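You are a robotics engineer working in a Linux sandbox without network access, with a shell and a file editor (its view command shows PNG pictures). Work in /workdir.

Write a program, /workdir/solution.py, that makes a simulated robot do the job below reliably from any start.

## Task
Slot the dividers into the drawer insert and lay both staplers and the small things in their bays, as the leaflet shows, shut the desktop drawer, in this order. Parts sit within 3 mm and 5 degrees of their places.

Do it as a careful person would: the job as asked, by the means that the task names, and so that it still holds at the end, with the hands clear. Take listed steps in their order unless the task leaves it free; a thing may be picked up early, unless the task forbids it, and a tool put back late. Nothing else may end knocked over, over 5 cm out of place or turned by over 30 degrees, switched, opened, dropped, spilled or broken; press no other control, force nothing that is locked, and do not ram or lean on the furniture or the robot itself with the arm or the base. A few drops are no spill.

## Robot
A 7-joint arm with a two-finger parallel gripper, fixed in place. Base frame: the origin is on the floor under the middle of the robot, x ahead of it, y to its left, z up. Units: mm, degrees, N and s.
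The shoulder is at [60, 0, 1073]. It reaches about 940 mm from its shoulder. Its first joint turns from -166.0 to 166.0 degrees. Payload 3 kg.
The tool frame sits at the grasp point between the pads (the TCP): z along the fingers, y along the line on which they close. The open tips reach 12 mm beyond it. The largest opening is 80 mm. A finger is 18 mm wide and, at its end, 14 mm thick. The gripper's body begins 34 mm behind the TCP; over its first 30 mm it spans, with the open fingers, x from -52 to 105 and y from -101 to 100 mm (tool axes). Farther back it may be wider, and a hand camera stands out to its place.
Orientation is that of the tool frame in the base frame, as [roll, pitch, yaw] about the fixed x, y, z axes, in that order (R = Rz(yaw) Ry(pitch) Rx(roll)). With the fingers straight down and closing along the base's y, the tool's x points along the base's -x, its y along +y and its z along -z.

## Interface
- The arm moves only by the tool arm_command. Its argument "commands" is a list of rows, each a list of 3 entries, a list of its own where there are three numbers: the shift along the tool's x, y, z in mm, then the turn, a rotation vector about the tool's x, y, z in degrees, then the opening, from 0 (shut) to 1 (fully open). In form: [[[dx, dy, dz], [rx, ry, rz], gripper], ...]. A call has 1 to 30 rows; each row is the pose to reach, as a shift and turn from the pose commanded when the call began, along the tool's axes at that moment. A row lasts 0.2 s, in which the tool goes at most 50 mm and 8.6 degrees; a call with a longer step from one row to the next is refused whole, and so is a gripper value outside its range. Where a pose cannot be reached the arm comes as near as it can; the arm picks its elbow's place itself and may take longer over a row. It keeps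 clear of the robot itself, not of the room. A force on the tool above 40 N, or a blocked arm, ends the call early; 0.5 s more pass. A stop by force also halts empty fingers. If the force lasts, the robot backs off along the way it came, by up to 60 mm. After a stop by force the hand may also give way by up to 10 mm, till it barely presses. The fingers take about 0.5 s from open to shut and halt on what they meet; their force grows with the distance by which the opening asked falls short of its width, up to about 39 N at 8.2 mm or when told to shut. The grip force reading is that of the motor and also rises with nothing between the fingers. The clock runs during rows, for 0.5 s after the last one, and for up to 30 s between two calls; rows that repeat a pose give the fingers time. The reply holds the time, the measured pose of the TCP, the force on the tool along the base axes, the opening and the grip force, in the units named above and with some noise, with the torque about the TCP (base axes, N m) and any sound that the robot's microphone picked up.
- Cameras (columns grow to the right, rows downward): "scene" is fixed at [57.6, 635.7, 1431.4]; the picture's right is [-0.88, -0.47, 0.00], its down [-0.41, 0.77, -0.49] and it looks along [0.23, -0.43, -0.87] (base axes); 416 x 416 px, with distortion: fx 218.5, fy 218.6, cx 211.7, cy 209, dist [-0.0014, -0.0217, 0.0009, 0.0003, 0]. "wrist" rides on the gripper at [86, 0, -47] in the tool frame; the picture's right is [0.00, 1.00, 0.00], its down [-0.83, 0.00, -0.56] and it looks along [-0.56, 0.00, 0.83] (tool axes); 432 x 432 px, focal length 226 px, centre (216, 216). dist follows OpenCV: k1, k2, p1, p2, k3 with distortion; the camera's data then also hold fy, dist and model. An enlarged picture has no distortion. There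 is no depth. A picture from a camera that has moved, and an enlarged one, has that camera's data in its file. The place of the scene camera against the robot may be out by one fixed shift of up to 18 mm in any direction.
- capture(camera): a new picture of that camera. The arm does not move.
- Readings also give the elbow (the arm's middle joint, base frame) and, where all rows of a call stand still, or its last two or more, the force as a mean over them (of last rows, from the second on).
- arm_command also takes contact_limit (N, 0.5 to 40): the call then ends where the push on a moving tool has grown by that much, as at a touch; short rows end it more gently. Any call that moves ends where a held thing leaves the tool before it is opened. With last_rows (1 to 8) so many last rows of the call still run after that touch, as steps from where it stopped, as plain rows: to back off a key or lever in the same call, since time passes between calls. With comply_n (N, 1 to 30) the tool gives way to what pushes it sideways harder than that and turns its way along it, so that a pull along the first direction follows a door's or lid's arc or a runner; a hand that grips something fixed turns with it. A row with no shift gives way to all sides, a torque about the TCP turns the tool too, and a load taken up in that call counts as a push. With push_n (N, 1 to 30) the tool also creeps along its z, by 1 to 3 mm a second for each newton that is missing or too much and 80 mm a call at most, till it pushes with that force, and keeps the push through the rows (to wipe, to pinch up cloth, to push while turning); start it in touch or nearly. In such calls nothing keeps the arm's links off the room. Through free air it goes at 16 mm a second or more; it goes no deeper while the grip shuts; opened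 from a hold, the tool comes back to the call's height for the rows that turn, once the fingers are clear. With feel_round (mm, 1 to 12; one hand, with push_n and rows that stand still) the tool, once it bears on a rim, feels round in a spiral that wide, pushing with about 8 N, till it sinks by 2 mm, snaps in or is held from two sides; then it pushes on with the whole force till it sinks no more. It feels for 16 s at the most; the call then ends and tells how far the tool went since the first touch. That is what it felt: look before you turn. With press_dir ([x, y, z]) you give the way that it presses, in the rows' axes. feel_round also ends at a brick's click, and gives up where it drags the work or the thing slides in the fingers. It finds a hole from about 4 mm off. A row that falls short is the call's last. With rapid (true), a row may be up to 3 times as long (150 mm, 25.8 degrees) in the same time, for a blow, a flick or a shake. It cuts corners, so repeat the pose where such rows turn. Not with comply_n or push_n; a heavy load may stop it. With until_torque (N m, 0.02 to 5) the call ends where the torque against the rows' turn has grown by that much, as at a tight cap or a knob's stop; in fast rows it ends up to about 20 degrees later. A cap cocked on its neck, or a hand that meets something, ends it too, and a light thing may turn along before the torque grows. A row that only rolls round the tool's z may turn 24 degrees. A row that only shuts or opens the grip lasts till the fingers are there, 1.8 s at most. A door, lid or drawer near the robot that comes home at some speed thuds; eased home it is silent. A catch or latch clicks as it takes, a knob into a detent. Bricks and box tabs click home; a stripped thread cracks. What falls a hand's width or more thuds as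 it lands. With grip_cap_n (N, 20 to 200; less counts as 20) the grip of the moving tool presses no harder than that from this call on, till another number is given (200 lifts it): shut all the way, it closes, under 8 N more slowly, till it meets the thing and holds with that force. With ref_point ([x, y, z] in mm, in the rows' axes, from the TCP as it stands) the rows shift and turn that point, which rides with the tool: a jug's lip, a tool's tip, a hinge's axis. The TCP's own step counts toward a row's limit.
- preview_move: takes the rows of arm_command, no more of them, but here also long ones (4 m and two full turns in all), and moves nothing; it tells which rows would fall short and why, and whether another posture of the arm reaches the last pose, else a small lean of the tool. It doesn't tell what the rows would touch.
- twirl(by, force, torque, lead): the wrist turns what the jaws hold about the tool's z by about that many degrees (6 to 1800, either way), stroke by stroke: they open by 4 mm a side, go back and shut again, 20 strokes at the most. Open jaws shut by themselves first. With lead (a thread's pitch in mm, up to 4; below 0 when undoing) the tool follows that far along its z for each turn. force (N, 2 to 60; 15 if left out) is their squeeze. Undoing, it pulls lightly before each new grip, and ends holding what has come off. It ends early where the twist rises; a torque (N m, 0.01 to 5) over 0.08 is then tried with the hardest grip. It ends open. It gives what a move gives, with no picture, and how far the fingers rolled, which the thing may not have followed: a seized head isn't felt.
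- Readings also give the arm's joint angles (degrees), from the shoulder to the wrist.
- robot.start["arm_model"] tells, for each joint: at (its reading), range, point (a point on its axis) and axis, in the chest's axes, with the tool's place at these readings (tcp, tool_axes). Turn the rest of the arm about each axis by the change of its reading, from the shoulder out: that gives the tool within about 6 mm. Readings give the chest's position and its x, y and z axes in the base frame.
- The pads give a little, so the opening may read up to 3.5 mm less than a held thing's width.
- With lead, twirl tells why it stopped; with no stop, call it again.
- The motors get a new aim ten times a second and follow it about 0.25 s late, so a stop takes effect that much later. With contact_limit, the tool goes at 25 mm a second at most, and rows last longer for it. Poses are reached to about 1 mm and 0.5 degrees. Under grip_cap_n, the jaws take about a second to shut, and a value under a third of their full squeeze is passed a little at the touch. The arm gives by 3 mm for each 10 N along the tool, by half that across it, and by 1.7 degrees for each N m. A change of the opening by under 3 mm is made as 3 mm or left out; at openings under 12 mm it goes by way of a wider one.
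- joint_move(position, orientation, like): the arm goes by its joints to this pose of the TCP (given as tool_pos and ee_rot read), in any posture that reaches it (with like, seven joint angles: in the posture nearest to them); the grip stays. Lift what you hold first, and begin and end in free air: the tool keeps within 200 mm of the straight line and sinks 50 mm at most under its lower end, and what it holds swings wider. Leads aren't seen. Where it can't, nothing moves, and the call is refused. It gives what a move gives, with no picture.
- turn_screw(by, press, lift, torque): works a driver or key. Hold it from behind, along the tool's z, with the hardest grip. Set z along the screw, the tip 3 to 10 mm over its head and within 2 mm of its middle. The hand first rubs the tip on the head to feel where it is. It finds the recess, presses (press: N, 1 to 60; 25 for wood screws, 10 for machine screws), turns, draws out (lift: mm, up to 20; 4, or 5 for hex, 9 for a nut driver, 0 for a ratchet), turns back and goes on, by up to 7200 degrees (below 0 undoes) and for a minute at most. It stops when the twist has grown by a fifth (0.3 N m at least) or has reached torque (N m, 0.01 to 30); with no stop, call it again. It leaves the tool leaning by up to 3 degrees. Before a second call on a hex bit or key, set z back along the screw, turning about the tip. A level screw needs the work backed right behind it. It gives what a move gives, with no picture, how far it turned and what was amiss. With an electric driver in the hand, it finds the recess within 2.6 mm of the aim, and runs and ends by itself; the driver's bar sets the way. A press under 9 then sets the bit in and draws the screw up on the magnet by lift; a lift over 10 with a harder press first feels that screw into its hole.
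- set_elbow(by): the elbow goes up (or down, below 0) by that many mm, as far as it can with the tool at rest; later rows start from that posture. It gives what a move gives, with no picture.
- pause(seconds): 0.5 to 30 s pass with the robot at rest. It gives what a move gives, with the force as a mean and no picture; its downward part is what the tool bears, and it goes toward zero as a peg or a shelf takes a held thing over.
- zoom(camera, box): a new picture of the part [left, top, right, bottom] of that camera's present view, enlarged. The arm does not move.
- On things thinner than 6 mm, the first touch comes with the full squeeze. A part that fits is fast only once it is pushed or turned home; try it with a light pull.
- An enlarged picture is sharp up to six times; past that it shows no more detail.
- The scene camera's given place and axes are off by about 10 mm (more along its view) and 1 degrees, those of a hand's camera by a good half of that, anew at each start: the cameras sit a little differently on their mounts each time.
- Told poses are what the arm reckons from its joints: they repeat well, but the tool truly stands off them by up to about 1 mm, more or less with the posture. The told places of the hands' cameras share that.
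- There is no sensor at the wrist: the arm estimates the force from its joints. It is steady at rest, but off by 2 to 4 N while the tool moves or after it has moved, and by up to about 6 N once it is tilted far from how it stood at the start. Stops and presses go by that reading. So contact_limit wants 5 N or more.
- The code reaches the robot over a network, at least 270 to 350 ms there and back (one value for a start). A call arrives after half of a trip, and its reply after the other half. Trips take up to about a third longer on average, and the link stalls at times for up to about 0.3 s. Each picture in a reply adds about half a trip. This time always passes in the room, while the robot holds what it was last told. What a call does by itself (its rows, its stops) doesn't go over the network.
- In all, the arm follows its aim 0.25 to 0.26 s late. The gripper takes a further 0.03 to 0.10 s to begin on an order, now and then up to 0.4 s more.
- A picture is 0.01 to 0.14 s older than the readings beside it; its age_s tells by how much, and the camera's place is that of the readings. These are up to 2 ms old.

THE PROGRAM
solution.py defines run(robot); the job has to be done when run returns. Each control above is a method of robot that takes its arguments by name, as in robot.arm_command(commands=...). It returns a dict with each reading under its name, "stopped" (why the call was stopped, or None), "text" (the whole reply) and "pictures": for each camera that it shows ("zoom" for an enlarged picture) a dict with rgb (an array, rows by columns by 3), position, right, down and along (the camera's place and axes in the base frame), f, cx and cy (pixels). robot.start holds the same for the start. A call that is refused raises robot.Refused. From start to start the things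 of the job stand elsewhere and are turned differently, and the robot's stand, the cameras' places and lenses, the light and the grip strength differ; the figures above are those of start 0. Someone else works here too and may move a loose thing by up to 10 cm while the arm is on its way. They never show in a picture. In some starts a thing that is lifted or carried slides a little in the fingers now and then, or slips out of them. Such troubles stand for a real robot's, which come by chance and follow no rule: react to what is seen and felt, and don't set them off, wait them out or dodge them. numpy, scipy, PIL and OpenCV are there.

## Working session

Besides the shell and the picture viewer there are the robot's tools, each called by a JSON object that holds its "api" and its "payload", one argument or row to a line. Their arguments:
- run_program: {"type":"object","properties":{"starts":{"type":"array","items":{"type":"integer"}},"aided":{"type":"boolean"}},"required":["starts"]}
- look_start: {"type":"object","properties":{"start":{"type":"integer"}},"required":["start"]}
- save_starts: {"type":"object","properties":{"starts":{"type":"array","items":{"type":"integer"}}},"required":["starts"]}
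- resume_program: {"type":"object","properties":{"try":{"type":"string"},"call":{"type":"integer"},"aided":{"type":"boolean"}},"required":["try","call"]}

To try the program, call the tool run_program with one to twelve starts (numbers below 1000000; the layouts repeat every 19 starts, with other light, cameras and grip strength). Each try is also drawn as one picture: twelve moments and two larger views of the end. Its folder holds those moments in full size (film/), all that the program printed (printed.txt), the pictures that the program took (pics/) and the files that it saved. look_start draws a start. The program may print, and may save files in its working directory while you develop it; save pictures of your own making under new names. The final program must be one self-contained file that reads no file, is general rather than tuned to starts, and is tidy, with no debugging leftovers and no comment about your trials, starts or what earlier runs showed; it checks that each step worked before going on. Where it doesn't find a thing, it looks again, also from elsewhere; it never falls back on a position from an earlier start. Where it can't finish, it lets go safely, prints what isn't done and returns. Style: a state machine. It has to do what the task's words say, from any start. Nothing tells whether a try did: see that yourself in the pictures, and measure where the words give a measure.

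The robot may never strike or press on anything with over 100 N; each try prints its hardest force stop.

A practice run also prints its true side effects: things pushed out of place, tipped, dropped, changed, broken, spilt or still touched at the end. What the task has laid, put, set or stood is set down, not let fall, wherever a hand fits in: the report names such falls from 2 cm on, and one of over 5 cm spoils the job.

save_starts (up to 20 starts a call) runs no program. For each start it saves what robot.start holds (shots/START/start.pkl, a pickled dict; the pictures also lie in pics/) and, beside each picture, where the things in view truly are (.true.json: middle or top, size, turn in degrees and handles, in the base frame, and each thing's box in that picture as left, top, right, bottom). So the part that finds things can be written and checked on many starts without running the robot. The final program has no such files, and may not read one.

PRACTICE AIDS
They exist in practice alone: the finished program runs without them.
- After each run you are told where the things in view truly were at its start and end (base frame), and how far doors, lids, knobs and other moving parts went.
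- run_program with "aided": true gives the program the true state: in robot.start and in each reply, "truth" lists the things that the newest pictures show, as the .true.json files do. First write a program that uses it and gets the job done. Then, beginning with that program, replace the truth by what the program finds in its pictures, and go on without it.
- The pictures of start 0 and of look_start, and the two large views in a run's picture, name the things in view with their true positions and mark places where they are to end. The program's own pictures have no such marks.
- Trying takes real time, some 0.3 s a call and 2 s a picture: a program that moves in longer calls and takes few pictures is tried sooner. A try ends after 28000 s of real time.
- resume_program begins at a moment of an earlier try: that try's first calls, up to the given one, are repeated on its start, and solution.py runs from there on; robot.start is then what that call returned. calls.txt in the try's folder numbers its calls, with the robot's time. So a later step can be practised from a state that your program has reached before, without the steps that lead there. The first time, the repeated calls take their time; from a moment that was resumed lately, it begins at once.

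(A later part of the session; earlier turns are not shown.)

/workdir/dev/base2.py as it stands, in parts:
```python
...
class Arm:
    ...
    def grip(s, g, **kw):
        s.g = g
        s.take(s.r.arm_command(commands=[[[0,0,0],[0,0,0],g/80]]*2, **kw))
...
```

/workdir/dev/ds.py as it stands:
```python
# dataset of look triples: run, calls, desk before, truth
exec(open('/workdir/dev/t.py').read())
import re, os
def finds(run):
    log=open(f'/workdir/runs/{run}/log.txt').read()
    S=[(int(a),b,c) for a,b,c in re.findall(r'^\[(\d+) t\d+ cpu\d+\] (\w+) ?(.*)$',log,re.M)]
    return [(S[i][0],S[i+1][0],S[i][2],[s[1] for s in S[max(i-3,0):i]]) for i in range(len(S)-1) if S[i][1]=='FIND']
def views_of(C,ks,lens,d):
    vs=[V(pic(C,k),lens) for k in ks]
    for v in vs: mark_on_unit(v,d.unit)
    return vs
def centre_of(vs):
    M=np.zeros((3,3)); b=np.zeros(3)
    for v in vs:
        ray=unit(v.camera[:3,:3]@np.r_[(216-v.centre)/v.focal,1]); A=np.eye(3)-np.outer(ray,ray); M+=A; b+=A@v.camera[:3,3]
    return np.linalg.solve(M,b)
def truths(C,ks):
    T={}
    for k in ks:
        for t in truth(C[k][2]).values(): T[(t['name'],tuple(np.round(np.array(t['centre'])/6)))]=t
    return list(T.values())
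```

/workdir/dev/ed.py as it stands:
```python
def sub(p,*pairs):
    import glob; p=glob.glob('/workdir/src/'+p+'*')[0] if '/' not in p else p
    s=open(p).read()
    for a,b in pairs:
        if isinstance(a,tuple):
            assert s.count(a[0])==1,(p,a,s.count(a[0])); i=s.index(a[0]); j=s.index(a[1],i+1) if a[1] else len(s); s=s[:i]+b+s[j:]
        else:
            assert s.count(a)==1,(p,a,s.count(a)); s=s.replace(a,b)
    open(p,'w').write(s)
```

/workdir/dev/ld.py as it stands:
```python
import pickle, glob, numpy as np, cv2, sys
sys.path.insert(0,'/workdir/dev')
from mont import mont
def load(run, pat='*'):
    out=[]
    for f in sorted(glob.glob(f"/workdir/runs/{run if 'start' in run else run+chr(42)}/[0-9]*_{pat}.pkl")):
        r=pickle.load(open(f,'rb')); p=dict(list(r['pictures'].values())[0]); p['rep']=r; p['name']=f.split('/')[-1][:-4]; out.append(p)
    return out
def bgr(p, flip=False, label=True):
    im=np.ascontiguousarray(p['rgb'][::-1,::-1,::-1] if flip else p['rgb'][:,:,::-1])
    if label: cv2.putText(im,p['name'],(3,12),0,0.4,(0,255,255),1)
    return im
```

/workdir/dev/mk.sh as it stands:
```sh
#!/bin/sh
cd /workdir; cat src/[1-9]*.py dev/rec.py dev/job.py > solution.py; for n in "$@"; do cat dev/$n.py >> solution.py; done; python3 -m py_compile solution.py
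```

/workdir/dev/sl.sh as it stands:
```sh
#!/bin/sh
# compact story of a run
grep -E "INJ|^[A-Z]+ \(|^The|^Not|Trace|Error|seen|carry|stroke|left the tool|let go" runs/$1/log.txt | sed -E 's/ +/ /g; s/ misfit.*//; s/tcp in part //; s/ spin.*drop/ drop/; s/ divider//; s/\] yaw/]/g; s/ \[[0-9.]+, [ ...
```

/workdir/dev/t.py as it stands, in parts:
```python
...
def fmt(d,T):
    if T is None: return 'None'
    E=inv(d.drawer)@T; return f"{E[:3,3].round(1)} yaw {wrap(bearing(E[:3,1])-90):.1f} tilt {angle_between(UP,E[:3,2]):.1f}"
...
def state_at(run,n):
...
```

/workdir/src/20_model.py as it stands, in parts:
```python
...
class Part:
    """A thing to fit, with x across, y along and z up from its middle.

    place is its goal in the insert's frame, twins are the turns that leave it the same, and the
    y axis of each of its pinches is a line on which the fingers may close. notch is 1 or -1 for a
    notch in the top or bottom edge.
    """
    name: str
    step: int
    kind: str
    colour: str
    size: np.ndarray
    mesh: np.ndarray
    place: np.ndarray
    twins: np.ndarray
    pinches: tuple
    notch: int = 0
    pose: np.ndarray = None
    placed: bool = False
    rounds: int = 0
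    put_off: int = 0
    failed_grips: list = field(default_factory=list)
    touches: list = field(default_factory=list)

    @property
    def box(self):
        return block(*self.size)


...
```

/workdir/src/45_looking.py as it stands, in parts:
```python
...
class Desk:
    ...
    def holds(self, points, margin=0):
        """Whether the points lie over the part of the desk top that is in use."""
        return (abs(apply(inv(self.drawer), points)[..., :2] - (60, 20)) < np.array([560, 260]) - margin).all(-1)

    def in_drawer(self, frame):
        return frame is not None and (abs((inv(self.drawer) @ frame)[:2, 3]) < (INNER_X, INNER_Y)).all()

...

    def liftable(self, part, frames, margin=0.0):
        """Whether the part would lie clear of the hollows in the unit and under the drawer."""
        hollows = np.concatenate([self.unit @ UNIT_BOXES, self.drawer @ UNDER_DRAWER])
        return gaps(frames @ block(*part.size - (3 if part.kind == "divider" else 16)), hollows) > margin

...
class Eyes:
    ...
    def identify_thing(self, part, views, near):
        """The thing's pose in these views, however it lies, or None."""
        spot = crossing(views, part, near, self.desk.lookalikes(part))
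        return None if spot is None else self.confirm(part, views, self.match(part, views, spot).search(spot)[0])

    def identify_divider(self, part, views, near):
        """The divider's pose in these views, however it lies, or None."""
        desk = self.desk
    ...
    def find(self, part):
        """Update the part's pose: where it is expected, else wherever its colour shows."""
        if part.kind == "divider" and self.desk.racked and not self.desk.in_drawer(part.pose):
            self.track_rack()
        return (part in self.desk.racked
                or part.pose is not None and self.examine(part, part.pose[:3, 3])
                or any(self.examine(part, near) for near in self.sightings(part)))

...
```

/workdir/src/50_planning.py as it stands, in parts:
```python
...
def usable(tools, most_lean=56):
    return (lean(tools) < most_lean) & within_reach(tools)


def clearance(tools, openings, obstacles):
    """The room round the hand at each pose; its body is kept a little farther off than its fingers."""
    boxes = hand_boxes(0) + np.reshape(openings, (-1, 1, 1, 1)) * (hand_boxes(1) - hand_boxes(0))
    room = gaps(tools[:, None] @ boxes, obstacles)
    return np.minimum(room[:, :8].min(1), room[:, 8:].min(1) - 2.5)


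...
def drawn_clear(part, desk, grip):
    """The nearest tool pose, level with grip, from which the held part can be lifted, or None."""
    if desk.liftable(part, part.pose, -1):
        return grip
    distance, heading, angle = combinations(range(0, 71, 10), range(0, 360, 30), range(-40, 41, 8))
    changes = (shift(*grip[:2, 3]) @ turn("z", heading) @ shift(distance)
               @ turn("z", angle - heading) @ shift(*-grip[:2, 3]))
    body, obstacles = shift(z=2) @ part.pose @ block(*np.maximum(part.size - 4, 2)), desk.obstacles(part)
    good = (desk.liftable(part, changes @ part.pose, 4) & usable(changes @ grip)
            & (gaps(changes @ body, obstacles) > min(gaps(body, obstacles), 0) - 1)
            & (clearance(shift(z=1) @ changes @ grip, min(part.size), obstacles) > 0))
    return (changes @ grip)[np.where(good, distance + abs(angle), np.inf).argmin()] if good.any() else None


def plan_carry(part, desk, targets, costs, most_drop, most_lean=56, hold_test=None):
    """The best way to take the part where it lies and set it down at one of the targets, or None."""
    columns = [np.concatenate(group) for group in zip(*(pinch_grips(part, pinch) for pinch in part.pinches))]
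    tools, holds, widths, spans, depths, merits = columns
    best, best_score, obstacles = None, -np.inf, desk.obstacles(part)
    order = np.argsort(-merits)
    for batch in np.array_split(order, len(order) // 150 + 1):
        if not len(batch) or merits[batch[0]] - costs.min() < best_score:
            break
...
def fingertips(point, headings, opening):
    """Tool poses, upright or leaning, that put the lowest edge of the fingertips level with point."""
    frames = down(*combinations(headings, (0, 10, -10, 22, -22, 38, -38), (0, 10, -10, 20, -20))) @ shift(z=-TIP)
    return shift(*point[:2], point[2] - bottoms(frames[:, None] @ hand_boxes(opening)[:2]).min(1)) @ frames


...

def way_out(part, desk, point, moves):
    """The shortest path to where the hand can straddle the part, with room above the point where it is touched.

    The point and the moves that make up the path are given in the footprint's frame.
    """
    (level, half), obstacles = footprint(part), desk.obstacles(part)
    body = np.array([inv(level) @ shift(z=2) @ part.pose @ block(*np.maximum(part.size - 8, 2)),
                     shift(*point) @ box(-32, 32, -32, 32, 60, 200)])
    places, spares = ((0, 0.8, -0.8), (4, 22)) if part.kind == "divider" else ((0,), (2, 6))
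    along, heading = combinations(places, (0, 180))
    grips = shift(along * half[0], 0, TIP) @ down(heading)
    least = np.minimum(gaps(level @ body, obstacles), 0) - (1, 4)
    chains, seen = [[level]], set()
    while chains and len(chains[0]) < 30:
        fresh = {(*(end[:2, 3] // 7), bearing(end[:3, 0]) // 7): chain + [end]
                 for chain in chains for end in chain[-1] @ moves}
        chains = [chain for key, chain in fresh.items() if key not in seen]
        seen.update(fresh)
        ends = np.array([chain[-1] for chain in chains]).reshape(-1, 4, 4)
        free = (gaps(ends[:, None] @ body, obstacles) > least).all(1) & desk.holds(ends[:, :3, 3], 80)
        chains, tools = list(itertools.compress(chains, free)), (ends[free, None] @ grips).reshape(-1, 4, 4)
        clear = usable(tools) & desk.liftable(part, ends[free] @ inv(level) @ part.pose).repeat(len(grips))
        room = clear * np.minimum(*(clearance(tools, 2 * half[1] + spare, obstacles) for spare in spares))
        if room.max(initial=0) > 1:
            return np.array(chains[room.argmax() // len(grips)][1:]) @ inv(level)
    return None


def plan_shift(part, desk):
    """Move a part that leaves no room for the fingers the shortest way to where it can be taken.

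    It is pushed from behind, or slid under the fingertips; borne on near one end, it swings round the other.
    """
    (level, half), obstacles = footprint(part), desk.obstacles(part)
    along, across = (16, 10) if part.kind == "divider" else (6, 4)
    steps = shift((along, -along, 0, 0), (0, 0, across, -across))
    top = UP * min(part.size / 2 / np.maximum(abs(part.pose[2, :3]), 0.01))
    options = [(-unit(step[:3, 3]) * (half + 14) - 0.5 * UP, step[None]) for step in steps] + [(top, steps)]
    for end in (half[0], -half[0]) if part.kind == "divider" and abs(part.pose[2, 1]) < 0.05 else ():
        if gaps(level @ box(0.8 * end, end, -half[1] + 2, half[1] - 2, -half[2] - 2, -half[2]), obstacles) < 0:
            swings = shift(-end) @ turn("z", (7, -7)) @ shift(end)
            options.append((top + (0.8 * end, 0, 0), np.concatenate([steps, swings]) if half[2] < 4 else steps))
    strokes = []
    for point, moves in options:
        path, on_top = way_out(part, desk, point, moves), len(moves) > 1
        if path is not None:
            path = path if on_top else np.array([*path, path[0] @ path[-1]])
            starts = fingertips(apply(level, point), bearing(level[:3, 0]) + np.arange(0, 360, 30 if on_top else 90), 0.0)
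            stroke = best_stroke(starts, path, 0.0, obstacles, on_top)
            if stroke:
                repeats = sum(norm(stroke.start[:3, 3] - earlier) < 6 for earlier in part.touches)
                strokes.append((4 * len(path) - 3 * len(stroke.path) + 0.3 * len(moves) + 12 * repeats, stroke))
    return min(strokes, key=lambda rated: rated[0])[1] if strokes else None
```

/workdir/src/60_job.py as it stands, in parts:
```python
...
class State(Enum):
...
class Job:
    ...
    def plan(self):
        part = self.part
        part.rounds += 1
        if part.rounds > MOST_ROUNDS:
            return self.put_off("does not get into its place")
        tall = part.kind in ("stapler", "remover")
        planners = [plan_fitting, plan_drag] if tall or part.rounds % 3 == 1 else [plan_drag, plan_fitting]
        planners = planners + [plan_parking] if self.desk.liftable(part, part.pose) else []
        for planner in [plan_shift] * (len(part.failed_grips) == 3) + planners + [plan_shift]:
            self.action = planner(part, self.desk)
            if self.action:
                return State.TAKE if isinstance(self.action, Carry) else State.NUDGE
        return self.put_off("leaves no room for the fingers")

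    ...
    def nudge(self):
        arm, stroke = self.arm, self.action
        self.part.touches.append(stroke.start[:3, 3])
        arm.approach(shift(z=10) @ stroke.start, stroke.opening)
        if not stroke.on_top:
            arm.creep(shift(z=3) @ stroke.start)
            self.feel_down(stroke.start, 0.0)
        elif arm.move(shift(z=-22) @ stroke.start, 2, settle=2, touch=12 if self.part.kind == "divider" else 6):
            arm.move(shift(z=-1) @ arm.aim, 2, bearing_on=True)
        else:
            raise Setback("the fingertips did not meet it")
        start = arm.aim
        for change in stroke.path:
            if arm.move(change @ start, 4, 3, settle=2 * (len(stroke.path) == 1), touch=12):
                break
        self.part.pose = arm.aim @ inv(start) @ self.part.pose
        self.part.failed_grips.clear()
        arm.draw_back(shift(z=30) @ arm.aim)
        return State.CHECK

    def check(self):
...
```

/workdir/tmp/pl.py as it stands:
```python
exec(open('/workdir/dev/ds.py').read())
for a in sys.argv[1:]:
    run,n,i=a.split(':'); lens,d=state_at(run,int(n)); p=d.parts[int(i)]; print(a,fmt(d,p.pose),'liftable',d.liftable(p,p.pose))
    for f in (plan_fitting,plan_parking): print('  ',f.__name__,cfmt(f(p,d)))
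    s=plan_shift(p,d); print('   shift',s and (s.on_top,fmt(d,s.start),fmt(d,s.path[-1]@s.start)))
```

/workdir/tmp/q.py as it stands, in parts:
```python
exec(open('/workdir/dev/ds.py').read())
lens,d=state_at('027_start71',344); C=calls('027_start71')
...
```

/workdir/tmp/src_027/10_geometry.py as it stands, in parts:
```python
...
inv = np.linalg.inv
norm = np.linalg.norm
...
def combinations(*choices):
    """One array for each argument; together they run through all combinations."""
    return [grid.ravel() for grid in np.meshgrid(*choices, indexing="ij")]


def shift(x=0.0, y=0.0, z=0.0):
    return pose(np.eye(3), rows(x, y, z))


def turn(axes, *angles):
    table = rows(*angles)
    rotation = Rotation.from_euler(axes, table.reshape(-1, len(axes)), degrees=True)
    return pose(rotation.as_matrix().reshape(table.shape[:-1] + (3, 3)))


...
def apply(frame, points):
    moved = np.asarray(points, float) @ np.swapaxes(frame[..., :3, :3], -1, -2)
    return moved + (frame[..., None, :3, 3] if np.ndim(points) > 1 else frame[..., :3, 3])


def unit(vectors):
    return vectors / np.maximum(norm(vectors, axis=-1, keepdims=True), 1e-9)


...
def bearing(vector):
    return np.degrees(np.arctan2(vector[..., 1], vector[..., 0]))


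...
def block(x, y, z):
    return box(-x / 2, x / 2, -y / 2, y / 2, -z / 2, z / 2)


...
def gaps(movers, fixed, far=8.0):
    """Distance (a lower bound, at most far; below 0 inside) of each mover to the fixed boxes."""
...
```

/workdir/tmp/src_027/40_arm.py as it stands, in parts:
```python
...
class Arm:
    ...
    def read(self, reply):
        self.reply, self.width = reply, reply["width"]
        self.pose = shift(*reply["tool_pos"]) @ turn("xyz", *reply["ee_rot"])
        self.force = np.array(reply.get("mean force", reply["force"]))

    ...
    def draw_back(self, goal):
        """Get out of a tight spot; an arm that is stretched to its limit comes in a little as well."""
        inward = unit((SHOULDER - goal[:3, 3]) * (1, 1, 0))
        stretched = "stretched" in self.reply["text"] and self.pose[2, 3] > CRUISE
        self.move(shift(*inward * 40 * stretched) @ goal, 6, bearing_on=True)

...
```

```bash
cd /workdir && cat > tmp/e.py <<'E'
exec(open('dev/ed.py').read())
sub('45',("def liftable(self, part, frames, margin=0.0):","def liftable(self, part, frames, margin):"))
sub('50',(('''    distance, heading, angle = combinations(range(0, 71''','''def plan_carry'''),
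'''    distance, heading, angle = combinations(range(0, 101, 10), range(0, 360, 30), range(-40, 41, 8))
    body, obstacles = shift(z=2) @ part.pose @ block(*np.maximum(part.size - 4, 2)), desk.obstacles(part)
    good = True
    for share in (0.5, 1):
        changes = (shift(*grip[:2, 3]) @ turn("z", heading) @ shift(share * distance)
                   @ turn("z", share * angle - heading) @ shift(*-grip[:2, 3]))
        good &= gaps(changes @ body, obstacles) > min(gaps(body, obstacles), 0) - 1
    good &= desk.liftable(part, changes @ part.pose, 4) & usable(changes @ grip)
    good[good] = clearance(shift(z=1) @ changes[good] @ grip, min(part.size), obstacles) > 0
    return (changes @ grip)[np.where(good, distance + abs(angle), np.inf).argmin()] if good.any() else None


'''),
(('''        clear = usable(tools) & desk.liftable''','''    return None


def plan_shift'''),
'''        room = usable(tools) * np.minimum(*(clearance(tools, 2 * half[1] + spare, obstacles) for spare in spares))
        if room.max(initial=0) > 1:
            path = np.array(chains[room.argmax() // len(grips)][1:]) @ inv(level)
            if drawn_clear(replace(part, pose=path[-1] @ part.pose), desk, tools[room.argmax()]) is not None:
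                return path
'''))
sub('60',('''        planners = planners + [plan_parking] if self.desk.liftable(part, part.pose) else []
        for planner in [plan_shift] * (len(part.failed_grips) == 3) + planners + [plan_shift]:''',
'''        for planner in [plan_shift] * (len(part.failed_grips) == 3) + planners + [plan_parking, plan_shift]:'''))
sub('tmp/pl.py',("d.liftable(p,p.pose)","d.liftable(p,p.pose,-1)"),("s=plan_shift(p,d); print('   shift',","t=time.time(); s=plan_shift(p,d); print('   shift %.1f'%(time.time()-t),"),("for a in","import time\nfor a in"))
E
python3 tmp/e.py && dev/mk.sh && python3 tmp/pl.py 027_start65:319:2 027_start55:216:2 027_start55:236:2 027_start55:260:2 027_start55:278:2 027_start71:167:1 027_start71:193:1 027_start71:224:1 026_start74:250:4 025_start52:432:7 | grep -v "ing None" | cut -c1-200;  dev/sl.sh 027_start73 | sed -n 1,40p | cut -c1-110
```

```text
027_start65:319:2 [-189.6    4.7  742. ] yaw 13.3 tilt 90.0 liftable False
   shift 5.1 None
027_start55:216:2 [-179.7    4.1  747. ] yaw 4.3 tilt 96.8 liftable False
   shift 1.0 (True, '[-190.6   75.6  767.6] yaw 64.3 tilt 150.6', '[-199.3   58.9  767.6] yaw 64.3 tilt 150.6')
027_start55:236:2 [-176.6   -9.3  742. ] yaw 10.9 tilt 90.0 liftable False
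   shift 5.8 (True, '[-194.7   60.6  760.8] yaw -169.1 tilt 155.9', '[-191.7   44.9  760.8] yaw -169.1 tilt 155.9')
027_start55:260:2 [-168.9  -88.2  742. ] yaw 12.4 tilt 90.0 liftable False
   shift 0.8 (True, '[-156.3 -163.5  758.5] yaw 42.4 tilt 158.0', '[-146.  -210.4  758.5] yaw 42.4 tilt 158.0')
027_start55:278:2 [-166.9 -106.6  742. ] yaw -0.7 tilt 90.0 liftable False
   plan_parking tcp [-11. -78.  -0.] depth 3.0 open 52.0 w 36.0 lean 0->0 spin -64->-138 drop 0
   shift 0.5 (False, '[-173.     1.6  758.8] yaw 179.3 tilt 140.9', '[-173.4  -30.4  758.8] yaw 179.3 tilt 140.9')
027_start71:167:1 [-180.3    3.1  747.9] yaw 3.8 tilt 73.8 liftable False
   shift 0.9 (True, '[-184.     4.9  766.2] yaw 63.8 tilt 160.0', '[-195.1   20.2  766.2] yaw 63.8 tilt 160.0')
027_start71:193:1 [-179.4    4.8  747.4] yaw 12.6 tilt 74.3 liftable False
   shift 0.9 (True, '[-181.4    4.4  762.9] yaw -167.4 tilt 170.0', '[-198.2   33.4  762.9] yaw -167.4 tilt 170.0')
027_start71:224:1 [-201.5   11.   750. ] yaw 34.9 tilt 89.2 liftable False
   shift 0.6 (True, '[-202.5   13.7  767.7] yaw 64.9 tilt 165.9', '[-210.7    8.   767.7] yaw 64.9 tilt 165.9')
026_start74:250:4 [196.9  -7.2 764.7] yaw 171.0 tilt 79.8 liftable True
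   shift 0.3 (True, '[196.9  -7.2 794. ] yaw 111.0 tilt 180.0', '[214.5   2.1 794. ] yaw 111.0 tilt 180.0')
025_start52:432:7 [ 87.1  36.7 780.5] yaw -0.6 tilt 0.0 liftable True
   shift 0.2 None
 seen [-322.4 -24. 766.2] -9.4 tilt 0.0 | TRUE [-323.2 -23.8 766. ] -9.0 tilt 0
 carry final True [ -0. -11.2 10.3] depth 20.0 open 20.0 w 4.0 lean 15 -> 15 drop 0
 INJECTED drop at [-324.5 -35.3 837.2] 80.5 tilt 165.1
SQUARE (first plain): it left the fingers
 seen [-322.5 -24.7 766.1] -9.5 tilt 0.0 | TRUE [-322.4 -24.5 766. ] -9.0 tilt 0
 carry final True [-0. 11.2 10.3] depth 20.0 open 20.0 w 4.0 lean 15 -> 15 drop 0
 let go at [-72.2 0.4 781.3]
 seen [-71.9 0.8 781. ] -0.1 tilt 0.0 | TRUE [-72.1 1.2 781. ] 0.0 tilt 0
 seen [-251.8 -35.7 765.8] -9.5 tilt 0.1 | TRUE [-251.7 -35.8 766. ] -9.0 tilt 0
 carry final True [ 0. -11.2 10.3] depth 20.0 open 20.0 w 4.0 lean 15 -> 15 drop 0
 INJECTED drop at [-96.4 55.6 906.6] 28.1 tilt 168.2
SQUARE (second plain): it left the fingers
 seen [-190.9 29. 792.8] -103.9 tilt 88.0 | TRUE [-190.3 28.6 793. ] -9.0 tilt 92
 carry final False [ 0. 91.7 -9.6] depth 13.0 open 35.9 w 4.0 lean 25 -> 55 drop 0
TAKE (second plain): it hangs askew in the fingers
 seen [ 58.3 138.1 860.7] 89.1 tilt 0.1 | TRUE [ 58.6 137.7 862. ] 89.0 tilt 0
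 carry final True [ 0. 11.2 10.3] depth 20.0 open 20.0 w 4.0 lean 15 -> 15 drop 0
 let go at [ -2.5 0.1 781.1]
 seen [ -1.9 1.1 781. ] -0.1 tilt 0.0 | TRUE [ -1.4 1.2 781. ] 0.0 tilt 0
 seen [-192.8 -90.7 765.9] -22.9 tilt 0.0 | TRUE [-192.3 -90.9 766. ] -23.0 tilt 0
 carry final True [ 0. -60. 10.] depth 20.0 open 20.0 w 4.0 lean 0 -> 0 drop 0
 INJECTED drop at [-215.9 -146.5 858.6] 67.2 tilt 179.9
SQUARE (notched): it left the fingers
 seen [-189.9 -83.7 765.8] -22.8 tilt 0.0 | TRUE [-189.5 -83.8 766. ] -23.0 tilt 0
 stroke True [-192.8 -83.3 799.5] 127.2 tilt 165.9 -> [-199. -98.1 799.5] 127.2 tilt 165.9 1
 seen [-196. -98.5 766. ] -23.1 tilt 0.1 | TRUE [-195.8 -98.6 766. ] -23.0 tilt 0
 carry final True [ 0. -60. 10.] depth 20.0 open 20.0 w 4.0 lean 0 -> 0 drop 0
 let go at [ 69.7 0.3 781.3]
 seen [ 70. 0.8 781. ] -0.0 tilt 0.0 | TRUE [ 70. 0.6 781. ] 0.0 tilt 0
 seen [-258.5 -60.7 766.1] -23.1 tilt 0.1 | TRUE [-258.1 -60.5 766. ] -23.0 tilt 0
 carry final True [ 0. 0. 20.] depth 10.0 open 20.0 w 4.0 lean 0 -> 0 drop 12
 INJECTED drop at [-155.2 7.7 910.9] -140.0 tilt 179.8
SQUARE (short): it left the fingers
 seen [-202.7 15.4 755.4] -30.5 tilt 90.7 | TRUE [-202.3 15.2 755. ] 67.0 tilt 91
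 carry final False [ 7.9 -15.4 0. ] depth 6.0 open 52.0 w 36.0 lean 1 -> 10 drop 4
 let go at [ -0.4 99.7 850.5]
 seen [ -0.3 100. 846. ] 90.2 tilt 90.0 | TRUE [ -0.1 100.2 846. ] -90.0 tilt 90
 carry final True [-0. -0. 20.] depth 10.0 open 32.3 w 4.0 lean 40 -> 0 drop 12
 let go at [ 71.5 -0.1 792.9]
 seen [ 71.8 0.4 781. ] -90.0 tilt 0.0 | TRUE [ 71.4 0.6 781. ] -90.0 tilt 0
```

```bash
cd /workdir && cat > tmp/wo.py <<'E'
exec(open('/workdir/dev/ds.py').read())
import inspect,solution as S
src=open('/workdir/src/50_planning.py').read(); src=src[src.index('def way_out'):]
src=src.replace("        if room.max(initial=0) > 1:","        LOG.append((len(chains),round(room.max(initial=0),1), apply(inv(desk.drawer),ends[free][:,:3,3])[:,1].min(initial=999).round()))\n        if room.max(initial=0) > 1:")
src=src.replace("        if path is not None:","        print('point',point.round(0),len(moves),'path',None if path is None else len(path),LOG[-3:],len(LOG)); LOG.clear()\n        if path is not None:").replace("            if stroke:","            print('    stroke',stroke and len(stroke.path))\n            if stroke:")
LOG=[]; exec(src)
for a in sys.argv[1:]:
    run,n,i=a.split(':'); lens,d=state_at(run,int(n)); p=d.parts[int(i)]; print(a,fmt(d,p.pose),'rack',fmt(d,d.rack)); plan_shift(p,d)
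E
python3 tmp/wo.py 027_start65:319:2 027_start55:236:2 025_start52:432:7 026_start74:250:4 | sed 's/np.float64//g' | cut -c1-170
```

```text
027_start65:319:2 [-189.6    4.7  742. ] yaw 13.3 tilt 90.0 rack [-281.2  -16.6    0. ] yaw 12.7 tilt 0.0
point [-106.   -0.   -0.] 1 path None [(1, (-0.0), (176.0)), (1, (-0.0), (192.0)), (0, (0.0), (999.0))] 13
point [106.  -0.  -0.] 1 path 9 [(1, (0.0), (-104.0)), (1, (0.0), (-120.0)), (1, (2.0), (-135.0))] 9
    stroke None
point [ -0. -32.  -0.] 1 path None [(0, (0.0), (999.0))] 1
point [-0. 32. -0.] 1 path None [(1, (0.0), (9.0)), (1, (0.0), (12.0)), (0, (0.0), (999.0))] 4
point [0. 0. 2.] 4 path None [(7, (0.0), (-58.0)), (7, (0.0), (-56.0)), (7, (0.0), (-54.0))] 29
point [74.  0.  2.] 6 path 9 [(67, (-0.0), (-104.0)), (110, (-0.0), (-120.0)), (155, (2.0), (-135.0))] 9
    stroke None
point [-74.   0.   2.] 6 path 26 [(532, (-0.0), (-56.0)), (572, (-0.0), (-64.0)), (631, (2.0), (-63.0))] 26
    stroke None
027_start55:236:2 [-176.6   -9.3  742. ] yaw 10.9 tilt 90.0 rack [-276.2  -17.4    0. ] yaw 13.2 tilt 0.0
point [-107.   -0.   -0.] 1 path None [(1, (-0.0), (179.0)), (1, (-0.0), (195.0)), (0, (0.0), (999.0))] 14
point [107.  -0.  -0.] 1 path 8 [(1, (0.0), (-104.0)), (1, (0.0), (-119.0)), (1, (2.0), (-135.0))] 8
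    stroke None
point [ -0. -32.  -0.] 1 path None [(0, (0.0), (999.0))] 1
point [-0. 32. -0.] 1 path None [(1, (0.0), (4.0)), (1, (0.0), (6.0)), (0, (0.0), (999.0))] 9
point [0. 0. 2.] 4 path None [(6, (0.0), (-64.0)), (6, (0.0), (-62.0)), (7, (0.0), (-60.0))] 29
point [74.  0.  2.] 6 path 8 [(64, (-0.0), (-104.0)), (107, (-0.0), (-119.0)), (150, (2.0), (-135.0))] 8
    stroke 1
point [-74.   0.   2.] 6 path 26 [(641, (-0.0), (-68.0)), (696, (-0.0), (-70.0)), (753, (2.0), (-80.0))] 26
    stroke None
025_start52:432:7 [ 87.1  36.7 780.5] yaw -0.6 tilt 0.0 rack [-278.   -85.8    0. ] yaw -8.6 tilt 0.0
point [-41.  -0.  -0.] 1 path None [(1, (0.0), (61.0)), (1, (0.0), (67.0)), (0, (0.0), (999.0))] 6
point [41. -0. -0.] 1 path None [(1, (0.0), (31.0)), (1, (0.0), (25.0)), (0, (0.0), (999.0))] 3
point [ -0. -28.  -0.] 1 path None [(1, (0.4), (37.0)), (0, (0.0), (999.0))] 2
point [-0. 28. -0.] 1 path None [(1, (0.0), (37.0)), (0, (0.0), (999.0))] 2
point [ 0.  0. 17.] 4 path None [(2, (0.0), (61.0)), (1, (0.0), (67.0)), (0, (0.0), (999.0))] 7
026_start74:250:4 [196.9  -7.2 764.7] yaw 171.0 tilt 79.8 rack [-276.5  -16.8    0. ] yaw 13.3 tilt 0.0
point [-91.  -0.  -0.] 1 path None [(1, (0.0), (-25.0)), (1, (0.0), (-31.0)), (0, (0.0), (999.0))] 5
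point [91. -0. -0.] 1 path None [(1, (0.0), (16.0)), (1, (0.0), (22.0)), (0, (0.0), (999.0))] 6
point [ -0. -42.  -0.] 1 path None [(1, (0.0), (-8.0)), (1, (0.0), (-8.0)), (0, (0.0), (999.0))] 3
point [-0. 42. -0.] 1 path None [(1, (0.0), (-7.0)), (0, (0.0), (999.0))] 2
point [ 0.  0. 17.] 4 path 6 [(5, (0.0), (-31.0)), (4, (0.0), (-26.0)), (5, (3.0), (-32.0))] 6
    stroke 6
```

```bash
cd /workdir && cat > tmp/e.py <<'E'
exec(open('dev/ed.py').read())
sub('50',('''    places, spares = ((0, 0.8, -0.8), (4, 22)) if part.kind == "divider" else ((0,), (2, 6))''',
'''    places, spares, cell = ((0, 0.8, -0.8), (4, 22), 7) if part.kind == "divider" else ((0,), (2, 6), 2.8)'''),
("end[:2, 3] // 7","end[:2, 3] // cell"),
('''        free = (gaps(ends[:, None] @ body, obstacles) > least).all(1) & desk.holds(ends[:, :3, 3], 80)''',
'''        free = (gaps(ends[:, None] @ body, obstacles) > least).all(1) & desk.holds(ends[:, :3, 3], 70)'''),
('''            starts = fingertips(apply(level, point), bearing(level[:3, 0]) + np.arange(0, 360, 30 if on_top else 90), 0.0)
''','''            headings = [heading for heading in range(0, 360, 10) if on_top or (heading + 10) % 90 <= 20]
            starts = fingertips(apply(level, point), bearing(level[:3, 0]) + np.array(headings), 0.0)
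'''))
E
python3 tmp/e.py && dev/mk.sh && python3 tmp/wo.py 027_start65:319:2 027_start55:236:2 025_start52:432:7 026_start74:250:4 | sed 's/np.float64//g' | grep -v "path None" | cut -c1-170;  python3 tmp/pl.py 027_start65:319:2 027_start55:216:2 027_start55:236:2 027_start55:260:2 027_start71:167:1 027_start71:193:1 026_start74:250:4 026_start74:272:4 026_start74:294:4 025_start52:432:7 | grep -v "ing None" | cut -c1-200
```

```text
027_start65:319:2 [-189.6    4.7  742. ] yaw 13.3 tilt 90.0 rack [-281.2  -16.6    0. ] yaw 12.7 tilt 0.0
point [106.  -0.  -0.] 1 path 9 [(1, (0.0), (-104.0)), (1, (0.0), (-120.0)), (1, (2.0), (-135.0))] 9
    stroke None
point [74.  0.  2.] 6 path 9 [(67, (-0.0), (-104.0)), (110, (-0.0), (-120.0)), (155, (2.0), (-135.0))] 9
    stroke 8
point [-74.   0.   2.] 6 path 26 [(585, (-0.0), (-56.0)), (618, (-0.0), (-64.0)), (694, (2.0), (-63.0))] 26
    stroke None
027_start55:236:2 [-176.6   -9.3  742. ] yaw 10.9 tilt 90.0 rack [-276.2  -17.4    0. ] yaw 13.2 tilt 0.0
point [107.  -0.  -0.] 1 path 8 [(1, (0.0), (-104.0)), (1, (0.0), (-119.0)), (1, (2.0), (-135.0))] 8
    stroke None
point [74.  0.  2.] 6 path 8 [(64, (-0.0), (-104.0)), (107, (-0.0), (-119.0)), (150, (2.0), (-135.0))] 8
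    stroke 5
point [-74.   0.   2.] 6 path 26 [(699, (-0.0), (-68.0)), (765, (-0.0), (-70.0)), (828, (2.0), (-80.0))] 26
    stroke None
025_start52:432:7 [ 87.1  36.7 780.5] yaw -0.6 tilt 0.0 rack [-278.   -85.8    0. ] yaw -8.6 tilt 0.0
point [ 0.  0. 17.] 4 path 8 [(8, (0.9), (25.0)), (8, (0.9), (24.0)), (8, (1.0), (24.0))] 8
    stroke 8
026_start74:250:4 [196.9  -7.2 764.7] yaw 171.0 tilt 79.8 rack [-276.5  -16.8    0. ] yaw 13.3 tilt 0.0
point [ -0. -42.  -0.] 1 path 4 [(1, (0.0), (-8.0)), (1, (0.0), (-9.0)), (1, (1.1), (-10.0))] 4
    stroke None
point [ 0.  0. 17.] 4 path 4 [(8, (0.0), (-19.0)), (8, (0.0), (-25.0)), (10, (1.1), (-31.0))] 4
    stroke 4
027_start65:319:2 [-189.6    4.7  742. ] yaw 13.3 tilt 90.0 liftable False
   shift 5.2 (True, '[-211.3   75.4  760.8] yaw 173.3 tilt 155.9', '[-181.9  -49.2  760.8] yaw 173.3 tilt 155.9')
027_start55:216:2 [-179.7    4.1  747. ] yaw 4.3 tilt 96.8 liftable False
   shift 1.0 (True, '[-189.9   76.5  765.8] yaw 174.3 tilt 155.9', '[-192.7  -20.   765.8] yaw 174.3 tilt 155.9')
027_start55:236:2 [-176.6   -9.3  742. ] yaw 10.9 tilt 90.0 liftable False
   shift 6.1 (True, '[-195.2   63.3  758.5] yaw -179.1 tilt 158.0', '[-180.   -15.3  758.5] yaw -179.1 tilt 158.0')
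027_start55:260:2 [-168.9  -88.2  742. ] yaw 12.4 tilt 90.0 liftable False
   shift 1.0 (False, '[-196.4   17.5  758.3] yaw -177.6 tilt 155.9', '[-182.7  -45.   758.3] yaw -177.6 tilt 155.9')
027_start71:167:1 [-180.3    3.1  747.9] yaw 3.8 tilt 73.8 liftable False
   shift 1.1 (True, '[-182.4    2.6  763.3] yaw -166.2 tilt 170.0', '[-194.4   33.9  763.3] yaw -166.2 tilt 170.0')
027_start71:193:1 [-179.4    4.8  747.4] yaw 12.6 tilt 74.3 liftable False
   shift 1.1 (True, '[-181.4    4.4  762.9] yaw -167.4 tilt 170.0', '[-198.2   33.4  762.9] yaw -167.4 tilt 170.0')
026_start74:250:4 [196.9  -7.2 764.7] yaw 171.0 tilt 79.8 liftable True
   shift 0.6 (True, '[196.9  -7.2 794. ] yaw 111.0 tilt 180.0', '[212.7  -9.7 794. ] yaw 111.0 tilt 180.0')
026_start74:272:4 [195.4  -0.5 764.6] yaw 172.5 tilt 78.7 liftable True
   shift 0.7 (True, '[195.4  -0.5 794. ] yaw 112.5 tilt 180.0', '[215.2  -3.1 794. ] yaw 112.5 tilt 180.0')
026_start74:294:4 [195.    3.3 764.9] yaw 173.4 tilt 78.5 liftable True
   shift 0.6 (True, '[195.    3.3 794.2] yaw 113.4 tilt 180.0', '[214.9   1.  794.2] yaw 113.4 tilt 180.0')
025_start52:432:7 [ 87.1  36.7 780.5] yaw -0.6 tilt 0.0 liftable True
   shift 0.4 (True, '[ 89.2  36.7 812.3] yaw 89.4 tilt 170.0', '[113.   24.4 812.3] yaw 89.4 tilt 170.0')
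```

```bash
cd /workdir && cat > tmp/e.py <<'E'
exec(open('dev/ed.py').read())
sub('20',("    touches: list = field(default_factory=list)\n","    touches: list = field(default_factory=list)\n    snags: list = field(default_factory=list)\n"),
('''    notch in the top or bottom edge.
''','''    notch in the top or bottom edge. touches are where it has been nudged, snags the directions in
    which it did not follow.
'''))
sub('50',('''        room = usable(tools) * np.minimum(''','''        snagged = (unit(ends[free, :3, 3] - level[:3, 3]) @ np.reshape(part.snags, (-1, 3)).T > 0.3).sum(1) > 1
        clear = usable(tools) & ~snagged.repeat(len(grips))
        room = clear * np.minimum('''))
sub('60',('''        self.part.pose = arm.aim @ inv(start) @ self.part.pose
        self.part.failed_grips.clear()
        arm.draw_back(shift(z=30) @ arm.aim)
        return State.CHECK
''','''        before, part.pose = part.pose, arm.aim @ inv(start) @ part.pose
        part.failed_grips.clear()
        arm.draw_back(shift(z=30) @ arm.aim)
        if self.desk.in_drawer(before):
            return State.CHECK
        state = self.find()
        meant, moved = ((frame - before)[:3, 3] for frame in (stroke.path[-1] @ before, part.pose))
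        part.snags = part.snags + [unit(meant)] if moved @ unit(meant) < 4 < norm(meant) else part.snags
        return state
'''),
('''        arm, stroke = self.arm, self.action
        self.part.touches''','''        arm, part, stroke = self.arm, self.part, self.action
        part.touches'''))
E
python3 tmp/e.py && dev/mk.sh && cat > tmp/q.py <<'E'
exec(open('/workdir/tmp/wo.py').read())
lens,d=state_at('026_start74',294); p=d.parts[4]; p.snags=[np.array([.99,-.15,0])]*2
s=plan_shift(p,d); print(s and (s.on_top,fmt(d,s.start),fmt(d,s.path[-1]@s.start)))
E
python3 tmp/q.py | sed 's/np.float64//g'| cut -c1-170; cat dev/job.py dev/res.py | cut -c1-220; grep -n "def state_at" -A14 dev/t.py
```

```text
point [-91.  -0.  -0.] 1 path None [(1, (0.0), (-26.0)), (1, (0.0), (-32.0)), (0, (0.0), (999.0))] 7
point [91. -0. -0.] 1 path None [(1, (-0.0), (164.0)), (1, (-0.0), (170.0)), (1, (-0.0), (176.0))] 29
point [ -0. -42.  -0.] 1 path None [(1, (-0.0), (-2.0)), (1, (-0.0), (-2.0)), (0, (0.0), (999.0))] 13
point [-0. 42. -0.] 1 path None [(1, (0.0), (4.0)), (0, (0.0), (999.0))] 2
point [ 0.  0. 17.] 4 path 7 [(13, (0.0), (-26.0)), (15, (0.0), (-32.0)), (16, (1.8), (-33.0))] 7
    stroke 7
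(True, '[195.    3.3 794.2] yaw 113.4 tilt 180.0', '[213.5 -10.9 794.2] yaw 113.4 tilt 180.0')
def _fmt(job, T):
    E = inv(job.desk.drawer) @ T
    return f"{E[:3,3]} yaw {wrap(bearing(E[:3,1])-90):.1f} tilt {angle_between(UP,E[:3,2]):.1f}"
def _true(job, name):
    for rep in job.robot.pics[::-1][:3]:
        if 'truth' not in rep: return ''
        key = name.replace('first ','').replace('second ','')
        c = [t for t in truth(rep).values() if t['name'] == key]
        if c:
            part = [p for p in job.desk.parts if p.name == name]
            t = min(c, key=lambda t: norm(t['centre']-part[0].pose[:3,3])) if part and part[0].pose is not None else c[0]
            return f"| TRUE {apply(inv(job.desk.drawer), t['centre'])} yaw {wrap(t['yaw']-bearing(job.desk.drawer[:3,0])):.1f} tilt {t.get('tilt')} {t.get('foot_top_z')}"
    return '| not in view'
def _wrapfn(name, show):
    f = globals()[name]
    def g(*a, **k):
        t = _time.process_time(); r = f(*a, **k); s = show(r, *a)
        if s: print(f'      {name} {s} ({_time.process_time()-t:.1f}s)')
        return r
    globals()[name] = g
class DevJob(Job):
    def step(self, state):
        print(f'[{self.robot.n} t{self.robot.clock:.0f} cpu{_time.process_time():.0f}] {state.name} {self.part.name if self.part else ""}')
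        self.hook(state)
        new = super().step(state)
        a = self.arm
        if self.desk.drawer is None: return new
        if state in (State.SURVEY, State.CHECK): print('   insert', _fmt(self, self.desk.insert), _true(self, 'drawer insert'))
        if state is State.SURVEY: print('   mount', a.lens.mount[:3,3], rotvec(a.lens.mount), 'gains', a.lens.gains*100, 'unit', _fmt(self, self.desk.unit))
        if state is State.FIND and self.part.pose is not None: print('   seen', _fmt(self, self.part.pose), _true(self, self.part.name), 'misfit', np.round(self.desk.misfit(self.part),1))
        if state is State.REVIEW: print('   misfits', [np.round(self.desk.misfit(p),1).tolist() for p in self.desk.parts])
        if state is State.PLAN and isinstance(self.action, Carry):
            c = self.action; print('   carry final', c.final, 'tcp in part', inv(c.hold)[:3,3], 'depth', c.depth, 'open %.1f' % c.opening, 'w', c.width, 'lean %.0f -> %.0f' % (lean(c.grip), lean(c.release)), 'spin %.0f -
        if state is State.PLAN and isinstance(self.action, Stroke):
            c = self.action; print('   stroke', c.on_top, _fmt(self, c.start), '->', _fmt(self, c.path[-1] @ c.start), len(c.path))
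        if state in (State.TAKE, State.SQUARE, State.SLOT): print('   hold', inv(self.action.hold)[:3,3], 'w', a.width, 'F', a.force)
        if state in (State.SURVEY, State.FIND, State.CHECK, State.RECOVER):
            d = self.desk
            _pk.dump(dict(n=self.robot.n, state=state.name, mount=a.lens.mount, gains=a.lens.gains, drawer=d.drawer, unit=d.unit, insert=d.insert, rack=d.rack, parts=[(p.pose, p.placed, p in d.racked, p.rounds) for p in 
        return new
    def let_go(self, opening):
        print('   let go at', (inv(self.desk.insert) @ self.arm.pose @ self.action.hold)[:3,3], 'F', self.arm.force, 'w', self.arm.width)
        return super().let_go(opening)
    def hook(self, state): pass
def run(robot):
    _wrapfn('fit_divider', lambda r, p, *a: f'{p.name} support {r.support:.2f} n {r.count}')
    _wrapfn('fit_thing', lambda r, m, f, *a: f'{m.part.name} support {r.support:.2f} share {m.share(r.pose):.2f} free tilt {angle_between(UP,f[:3,2]):.0f} level ratio {m(m.levelled(f)[None])[0]/m(f[None])[0]:.3f}')
    _wrapfn('fit_held_end', lambda r, *a: f'{r}')
    for n in ('plan_fitting','plan_parking','plan_drag','plan_shift'): _wrapfn(n, lambda r, *a: 'ok' if r else 'none')
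    job = DevJob(Rec(robot)); job.log = open('desk.pkl', 'wb')
    try: job.run()
    except Exception:
        import traceback; traceback.print_exc(file=_sys.stdout); raise
# python3 dev/res.py RUN N STATE PARTINDEX : writes dev/resume.py
import sys,pickle
run,n,state,idx=sys.argv[1:5]; f=open(f'/workdir/runs/{run}/desk.pkl','rb'); S=None
while True:
    try: s=pickle.load(f)
    except Exception: break
    if s['n']<=int(n): S=s
open('/workdir/dev/resume.py','w').write(f'''
def _survey(self):
    S=_pk.loads({pickle.dumps(S)!r}); d=self.desk
    d.drawer,d.unit,d.insert,d.rack=S['drawer'],S['unit'],S['insert'],S['rack']
    for p,(T,pl,rk,ro) in zip(d.parts,S['parts']):
        p.pose,p.placed=T,pl
        if not rk: d.racked.pop(p,None)
    self.arm.lens=Lens(S['mount'],S['gains']); self.part=d.parts[{idx}]
    return State.{state}
DevJob.survey=_survey
'''+(f'''
_ch=DevJob.choose
DevJob.choose=lambda self: State.DONE if self.desk.parts[{idx}].placed else _ch(self)
''' if len(sys.argv)>5 else ''))
68:def state_at(run,n):
69-    f=open(f'/workdir/runs/{run}/desk.pkl','rb'); S=None
70-    while True:
71-        try: s=pickle.load(f)
72-        except Exception: break
73-        if s['n']<=n or S is None: S=s
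74-    d=Desk(); d.drawer,d.unit,d.insert,d.rack=S['drawer'],S['unit'],S['insert'],S['rack']
75-    for p,(T,pl,rk,ro) in zip(d.parts,S['parts']):
76-        p.pose,p.placed,p.rounds=T,pl,ro
77-        if not rk: d.racked.pop(p,None)
78-        if pl: p.pose=d.target(p)
79-    return Lens(S['mount'],S['gains']),d
```

```bash
cd /workdir && cat > tmp/e2.py <<'E'
exec(open('dev/ed.py').read())
_sub=sub
def sub(p,*pairs): _sub(p,*[(b,a) for a,b in pairs])
exec(open('tmp/e.py').read().split('\n',1)[1])
E
python3 tmp/e2.py && grep -c snag src/*; python3 dev/res.py 027_start65 319 PLAN 2 only && dev/mk.sh resume
```

```text
src/10_geometry.py:0
src/20_model.py:0
src/30_vision.py:0
src/40_arm.py:0
src/45_looking.py:0
src/50_planning.py:0
src/60_job.py:0
```

{"api": "resume_program", "payload": {
  "try": "027_start65",
  "call": 319,
  "aided": true
}}

```text
start 65: the program ran to its end; ended at 1044 s after 144 calls; force stops 0; side effects: none; picture: runs/028_start65/film.png
truly, at the start (base frame, mm): plain divider middle [245.0, 701.0, 766.0], turned -33.0 degrees; plain divider middle [305.0, 661.0, 766.0], turned -33.0 degrees; notched divider middle [335.0, 642.0, 766.0], turned -33.0 degrees; short divider middle [276.0, 682.0, 766.0], turned -33.0 degrees; red stapler middle [665.0, 318.0, 773.0], turned 135.0 degrees; blue stapler middle [716.0, 267.0, 773.0], turned 135.0 degrees; yellow staple refill middle [663.0, 149.0, 759.0], turned 80.0 degrees; green staple remover middle [860.0, 181.0, 757.0], turned -6.0 degrees; orange tape roll middle [836.0, 275.0, 757.0], turned -45.0 degrees; desktop drawer middle [464.0, 450.0, 777.0], slid to 200.0 (shut 0.0, open 200.0); drawer insert middle [500.0, 486.0, 776.0], turned -45.0 degrees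; stationery board middle [721.0, 262.0, 744.0], turned -45.0 degrees
truly, at the end (base frame, mm): plain divider middle [449.0, 534.0, 781.0], turned 135.0 degrees; plain divider middle [498.0, 485.0, 781.0], turned 135.0 degrees; notched divider middle [549.0, 433.0, 781.0], turned -45.0 degrees; short divider middle [273.0, 683.0, 766.0], turned -32.0 degrees; red stapler middle [665.0, 318.0, 773.0], turned 135.0 degrees; blue stapler middle [716.0, 267.0, 773.0], turned 135.0 degrees; yellow staple refill middle [663.0, 149.0, 759.0], turned 80.0 degrees; desktop drawer middle [464.0, 450.0, 777.0], slid to 200.0 (shut 0.0, open 200.0); drawer insert middle [500.0, 483.0, 776.0], turned -45.0 degrees; stationery board middle [721.0, 262.0, 744.0], turned -45.0 degrees; desktop drawer unit middle [647.0, 633.0, 792.0], turned -45.0 degrees; divider rack middle [288.0, 672.0, 750.0], turned -32.0 degrees
truly, parts that move: desktop drawer slides from 0 (shut) to 200 (open) mm: 200 at the start, 200 to 200 on the way, 200 at the end
```

```bash
cd /workdir && dev/sl.sh 028_start65 | cut -c1-120 | head -24; cat dev/rec.py | head -40 | cut -c1-160
```

```text
 stroke True [-211.3 75.4 760.8] 173.3 tilt 155.9 -> [-181.9 -49.2 760.8] 173.3 tilt 155.9 8
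 seen [-160.3 -120.5 742. ] 13.4 tilt 90.0 | TRUE [-161.7 -120.3 742. ] -167.1 tilt 90
 carry final False [-12.3 -80.2 -0. ] depth 1.5 open 52.0 w 36.0 lean 10 -> 10 drop 0
 let go at [ -1.5 102.7 846.4]
 seen [ 0.8 100.4 844.8] -89.5 tilt 97.3 | TRUE [ 0.1 101.3 846. ] 89.9 tilt 90
 carry final False [ 0. 8. 17.1] depth 13.0 open 35.9 w 4.0 lean 47 -> 25 drop 0
 let go at [ -0.7 126.9 859.3]
 seen [ -5. 124.3 862.3] 90.4 tilt 0.3 | TRUE [ -6.2 124.6 862. ] 89.9 tilt 0
 carry final True [ 0. 11.2 10.3] depth 20.0 open 20.0 w 4.0 lean 15 -> 15 drop 0
 let go at [ 70.7 0.5 780.6]
 seen [ 71.4 -2.2 781. ] 0.1 tilt 0.0 | TRUE [ 70.5 -2.1 781. ] -0.1 tilt 0
Not done: the short is not in its place; the red stapler is not in its place; the blue stapler is not in its place; the 

# ---- dev harness ----
import pickle as _pk, sys as _sys, time as _time
np.set_printoptions(suppress=True, linewidth=200, precision=1)
def truth(rep):
    t = rep['truth']; t = t if isinstance(t, list) else t['things']
    T = {}
    for x in t:
        n = x['name']; T[n+'2' if n in T else n] = x
    return T
class Rec:
    def __init__(s, robot):
        s.r = robot; s.start = robot.start; s.Refused = robot.Refused; s.n = 0; s.pics = []; s.clock = 0
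        s.f = open('calls.pkl', 'wb'); s.dump('start', {}, robot.start)
        _sys.stdout = open('log.txt', 'w', buffering=1)
    def dump(s, name, kw, rep):
        rep = dict(rep)
        rep['pictures'] = {k: dict(p, rgb=cv2.imencode('.png', p['rgb'], [cv2.IMWRITE_PNG_COMPRESSION, 1])[1]) for k, p in rep.get('pictures', {}).items()}
        _pk.dump((name, kw, rep), s.f); s.f.flush()
    def __getattr__(s, name):
        def call(**kw):
            rep = getattr(s.r, name)(**kw); s.n += 1; s.dump(name, kw, rep); s.last = rep; s.pics = (s.pics + [rep]*bool(rep.get('pictures')))[-4:]; s.clock = r
            if name == 'arm_command':
                for l in rep['text'].split('\n'):
                    if l.split(':')[0] not in ('clock','tool_pos','ee_rot','force','mean force','wrist_torque','width','grasp_force','joint angles','elbow','che
            return rep
        return call
```

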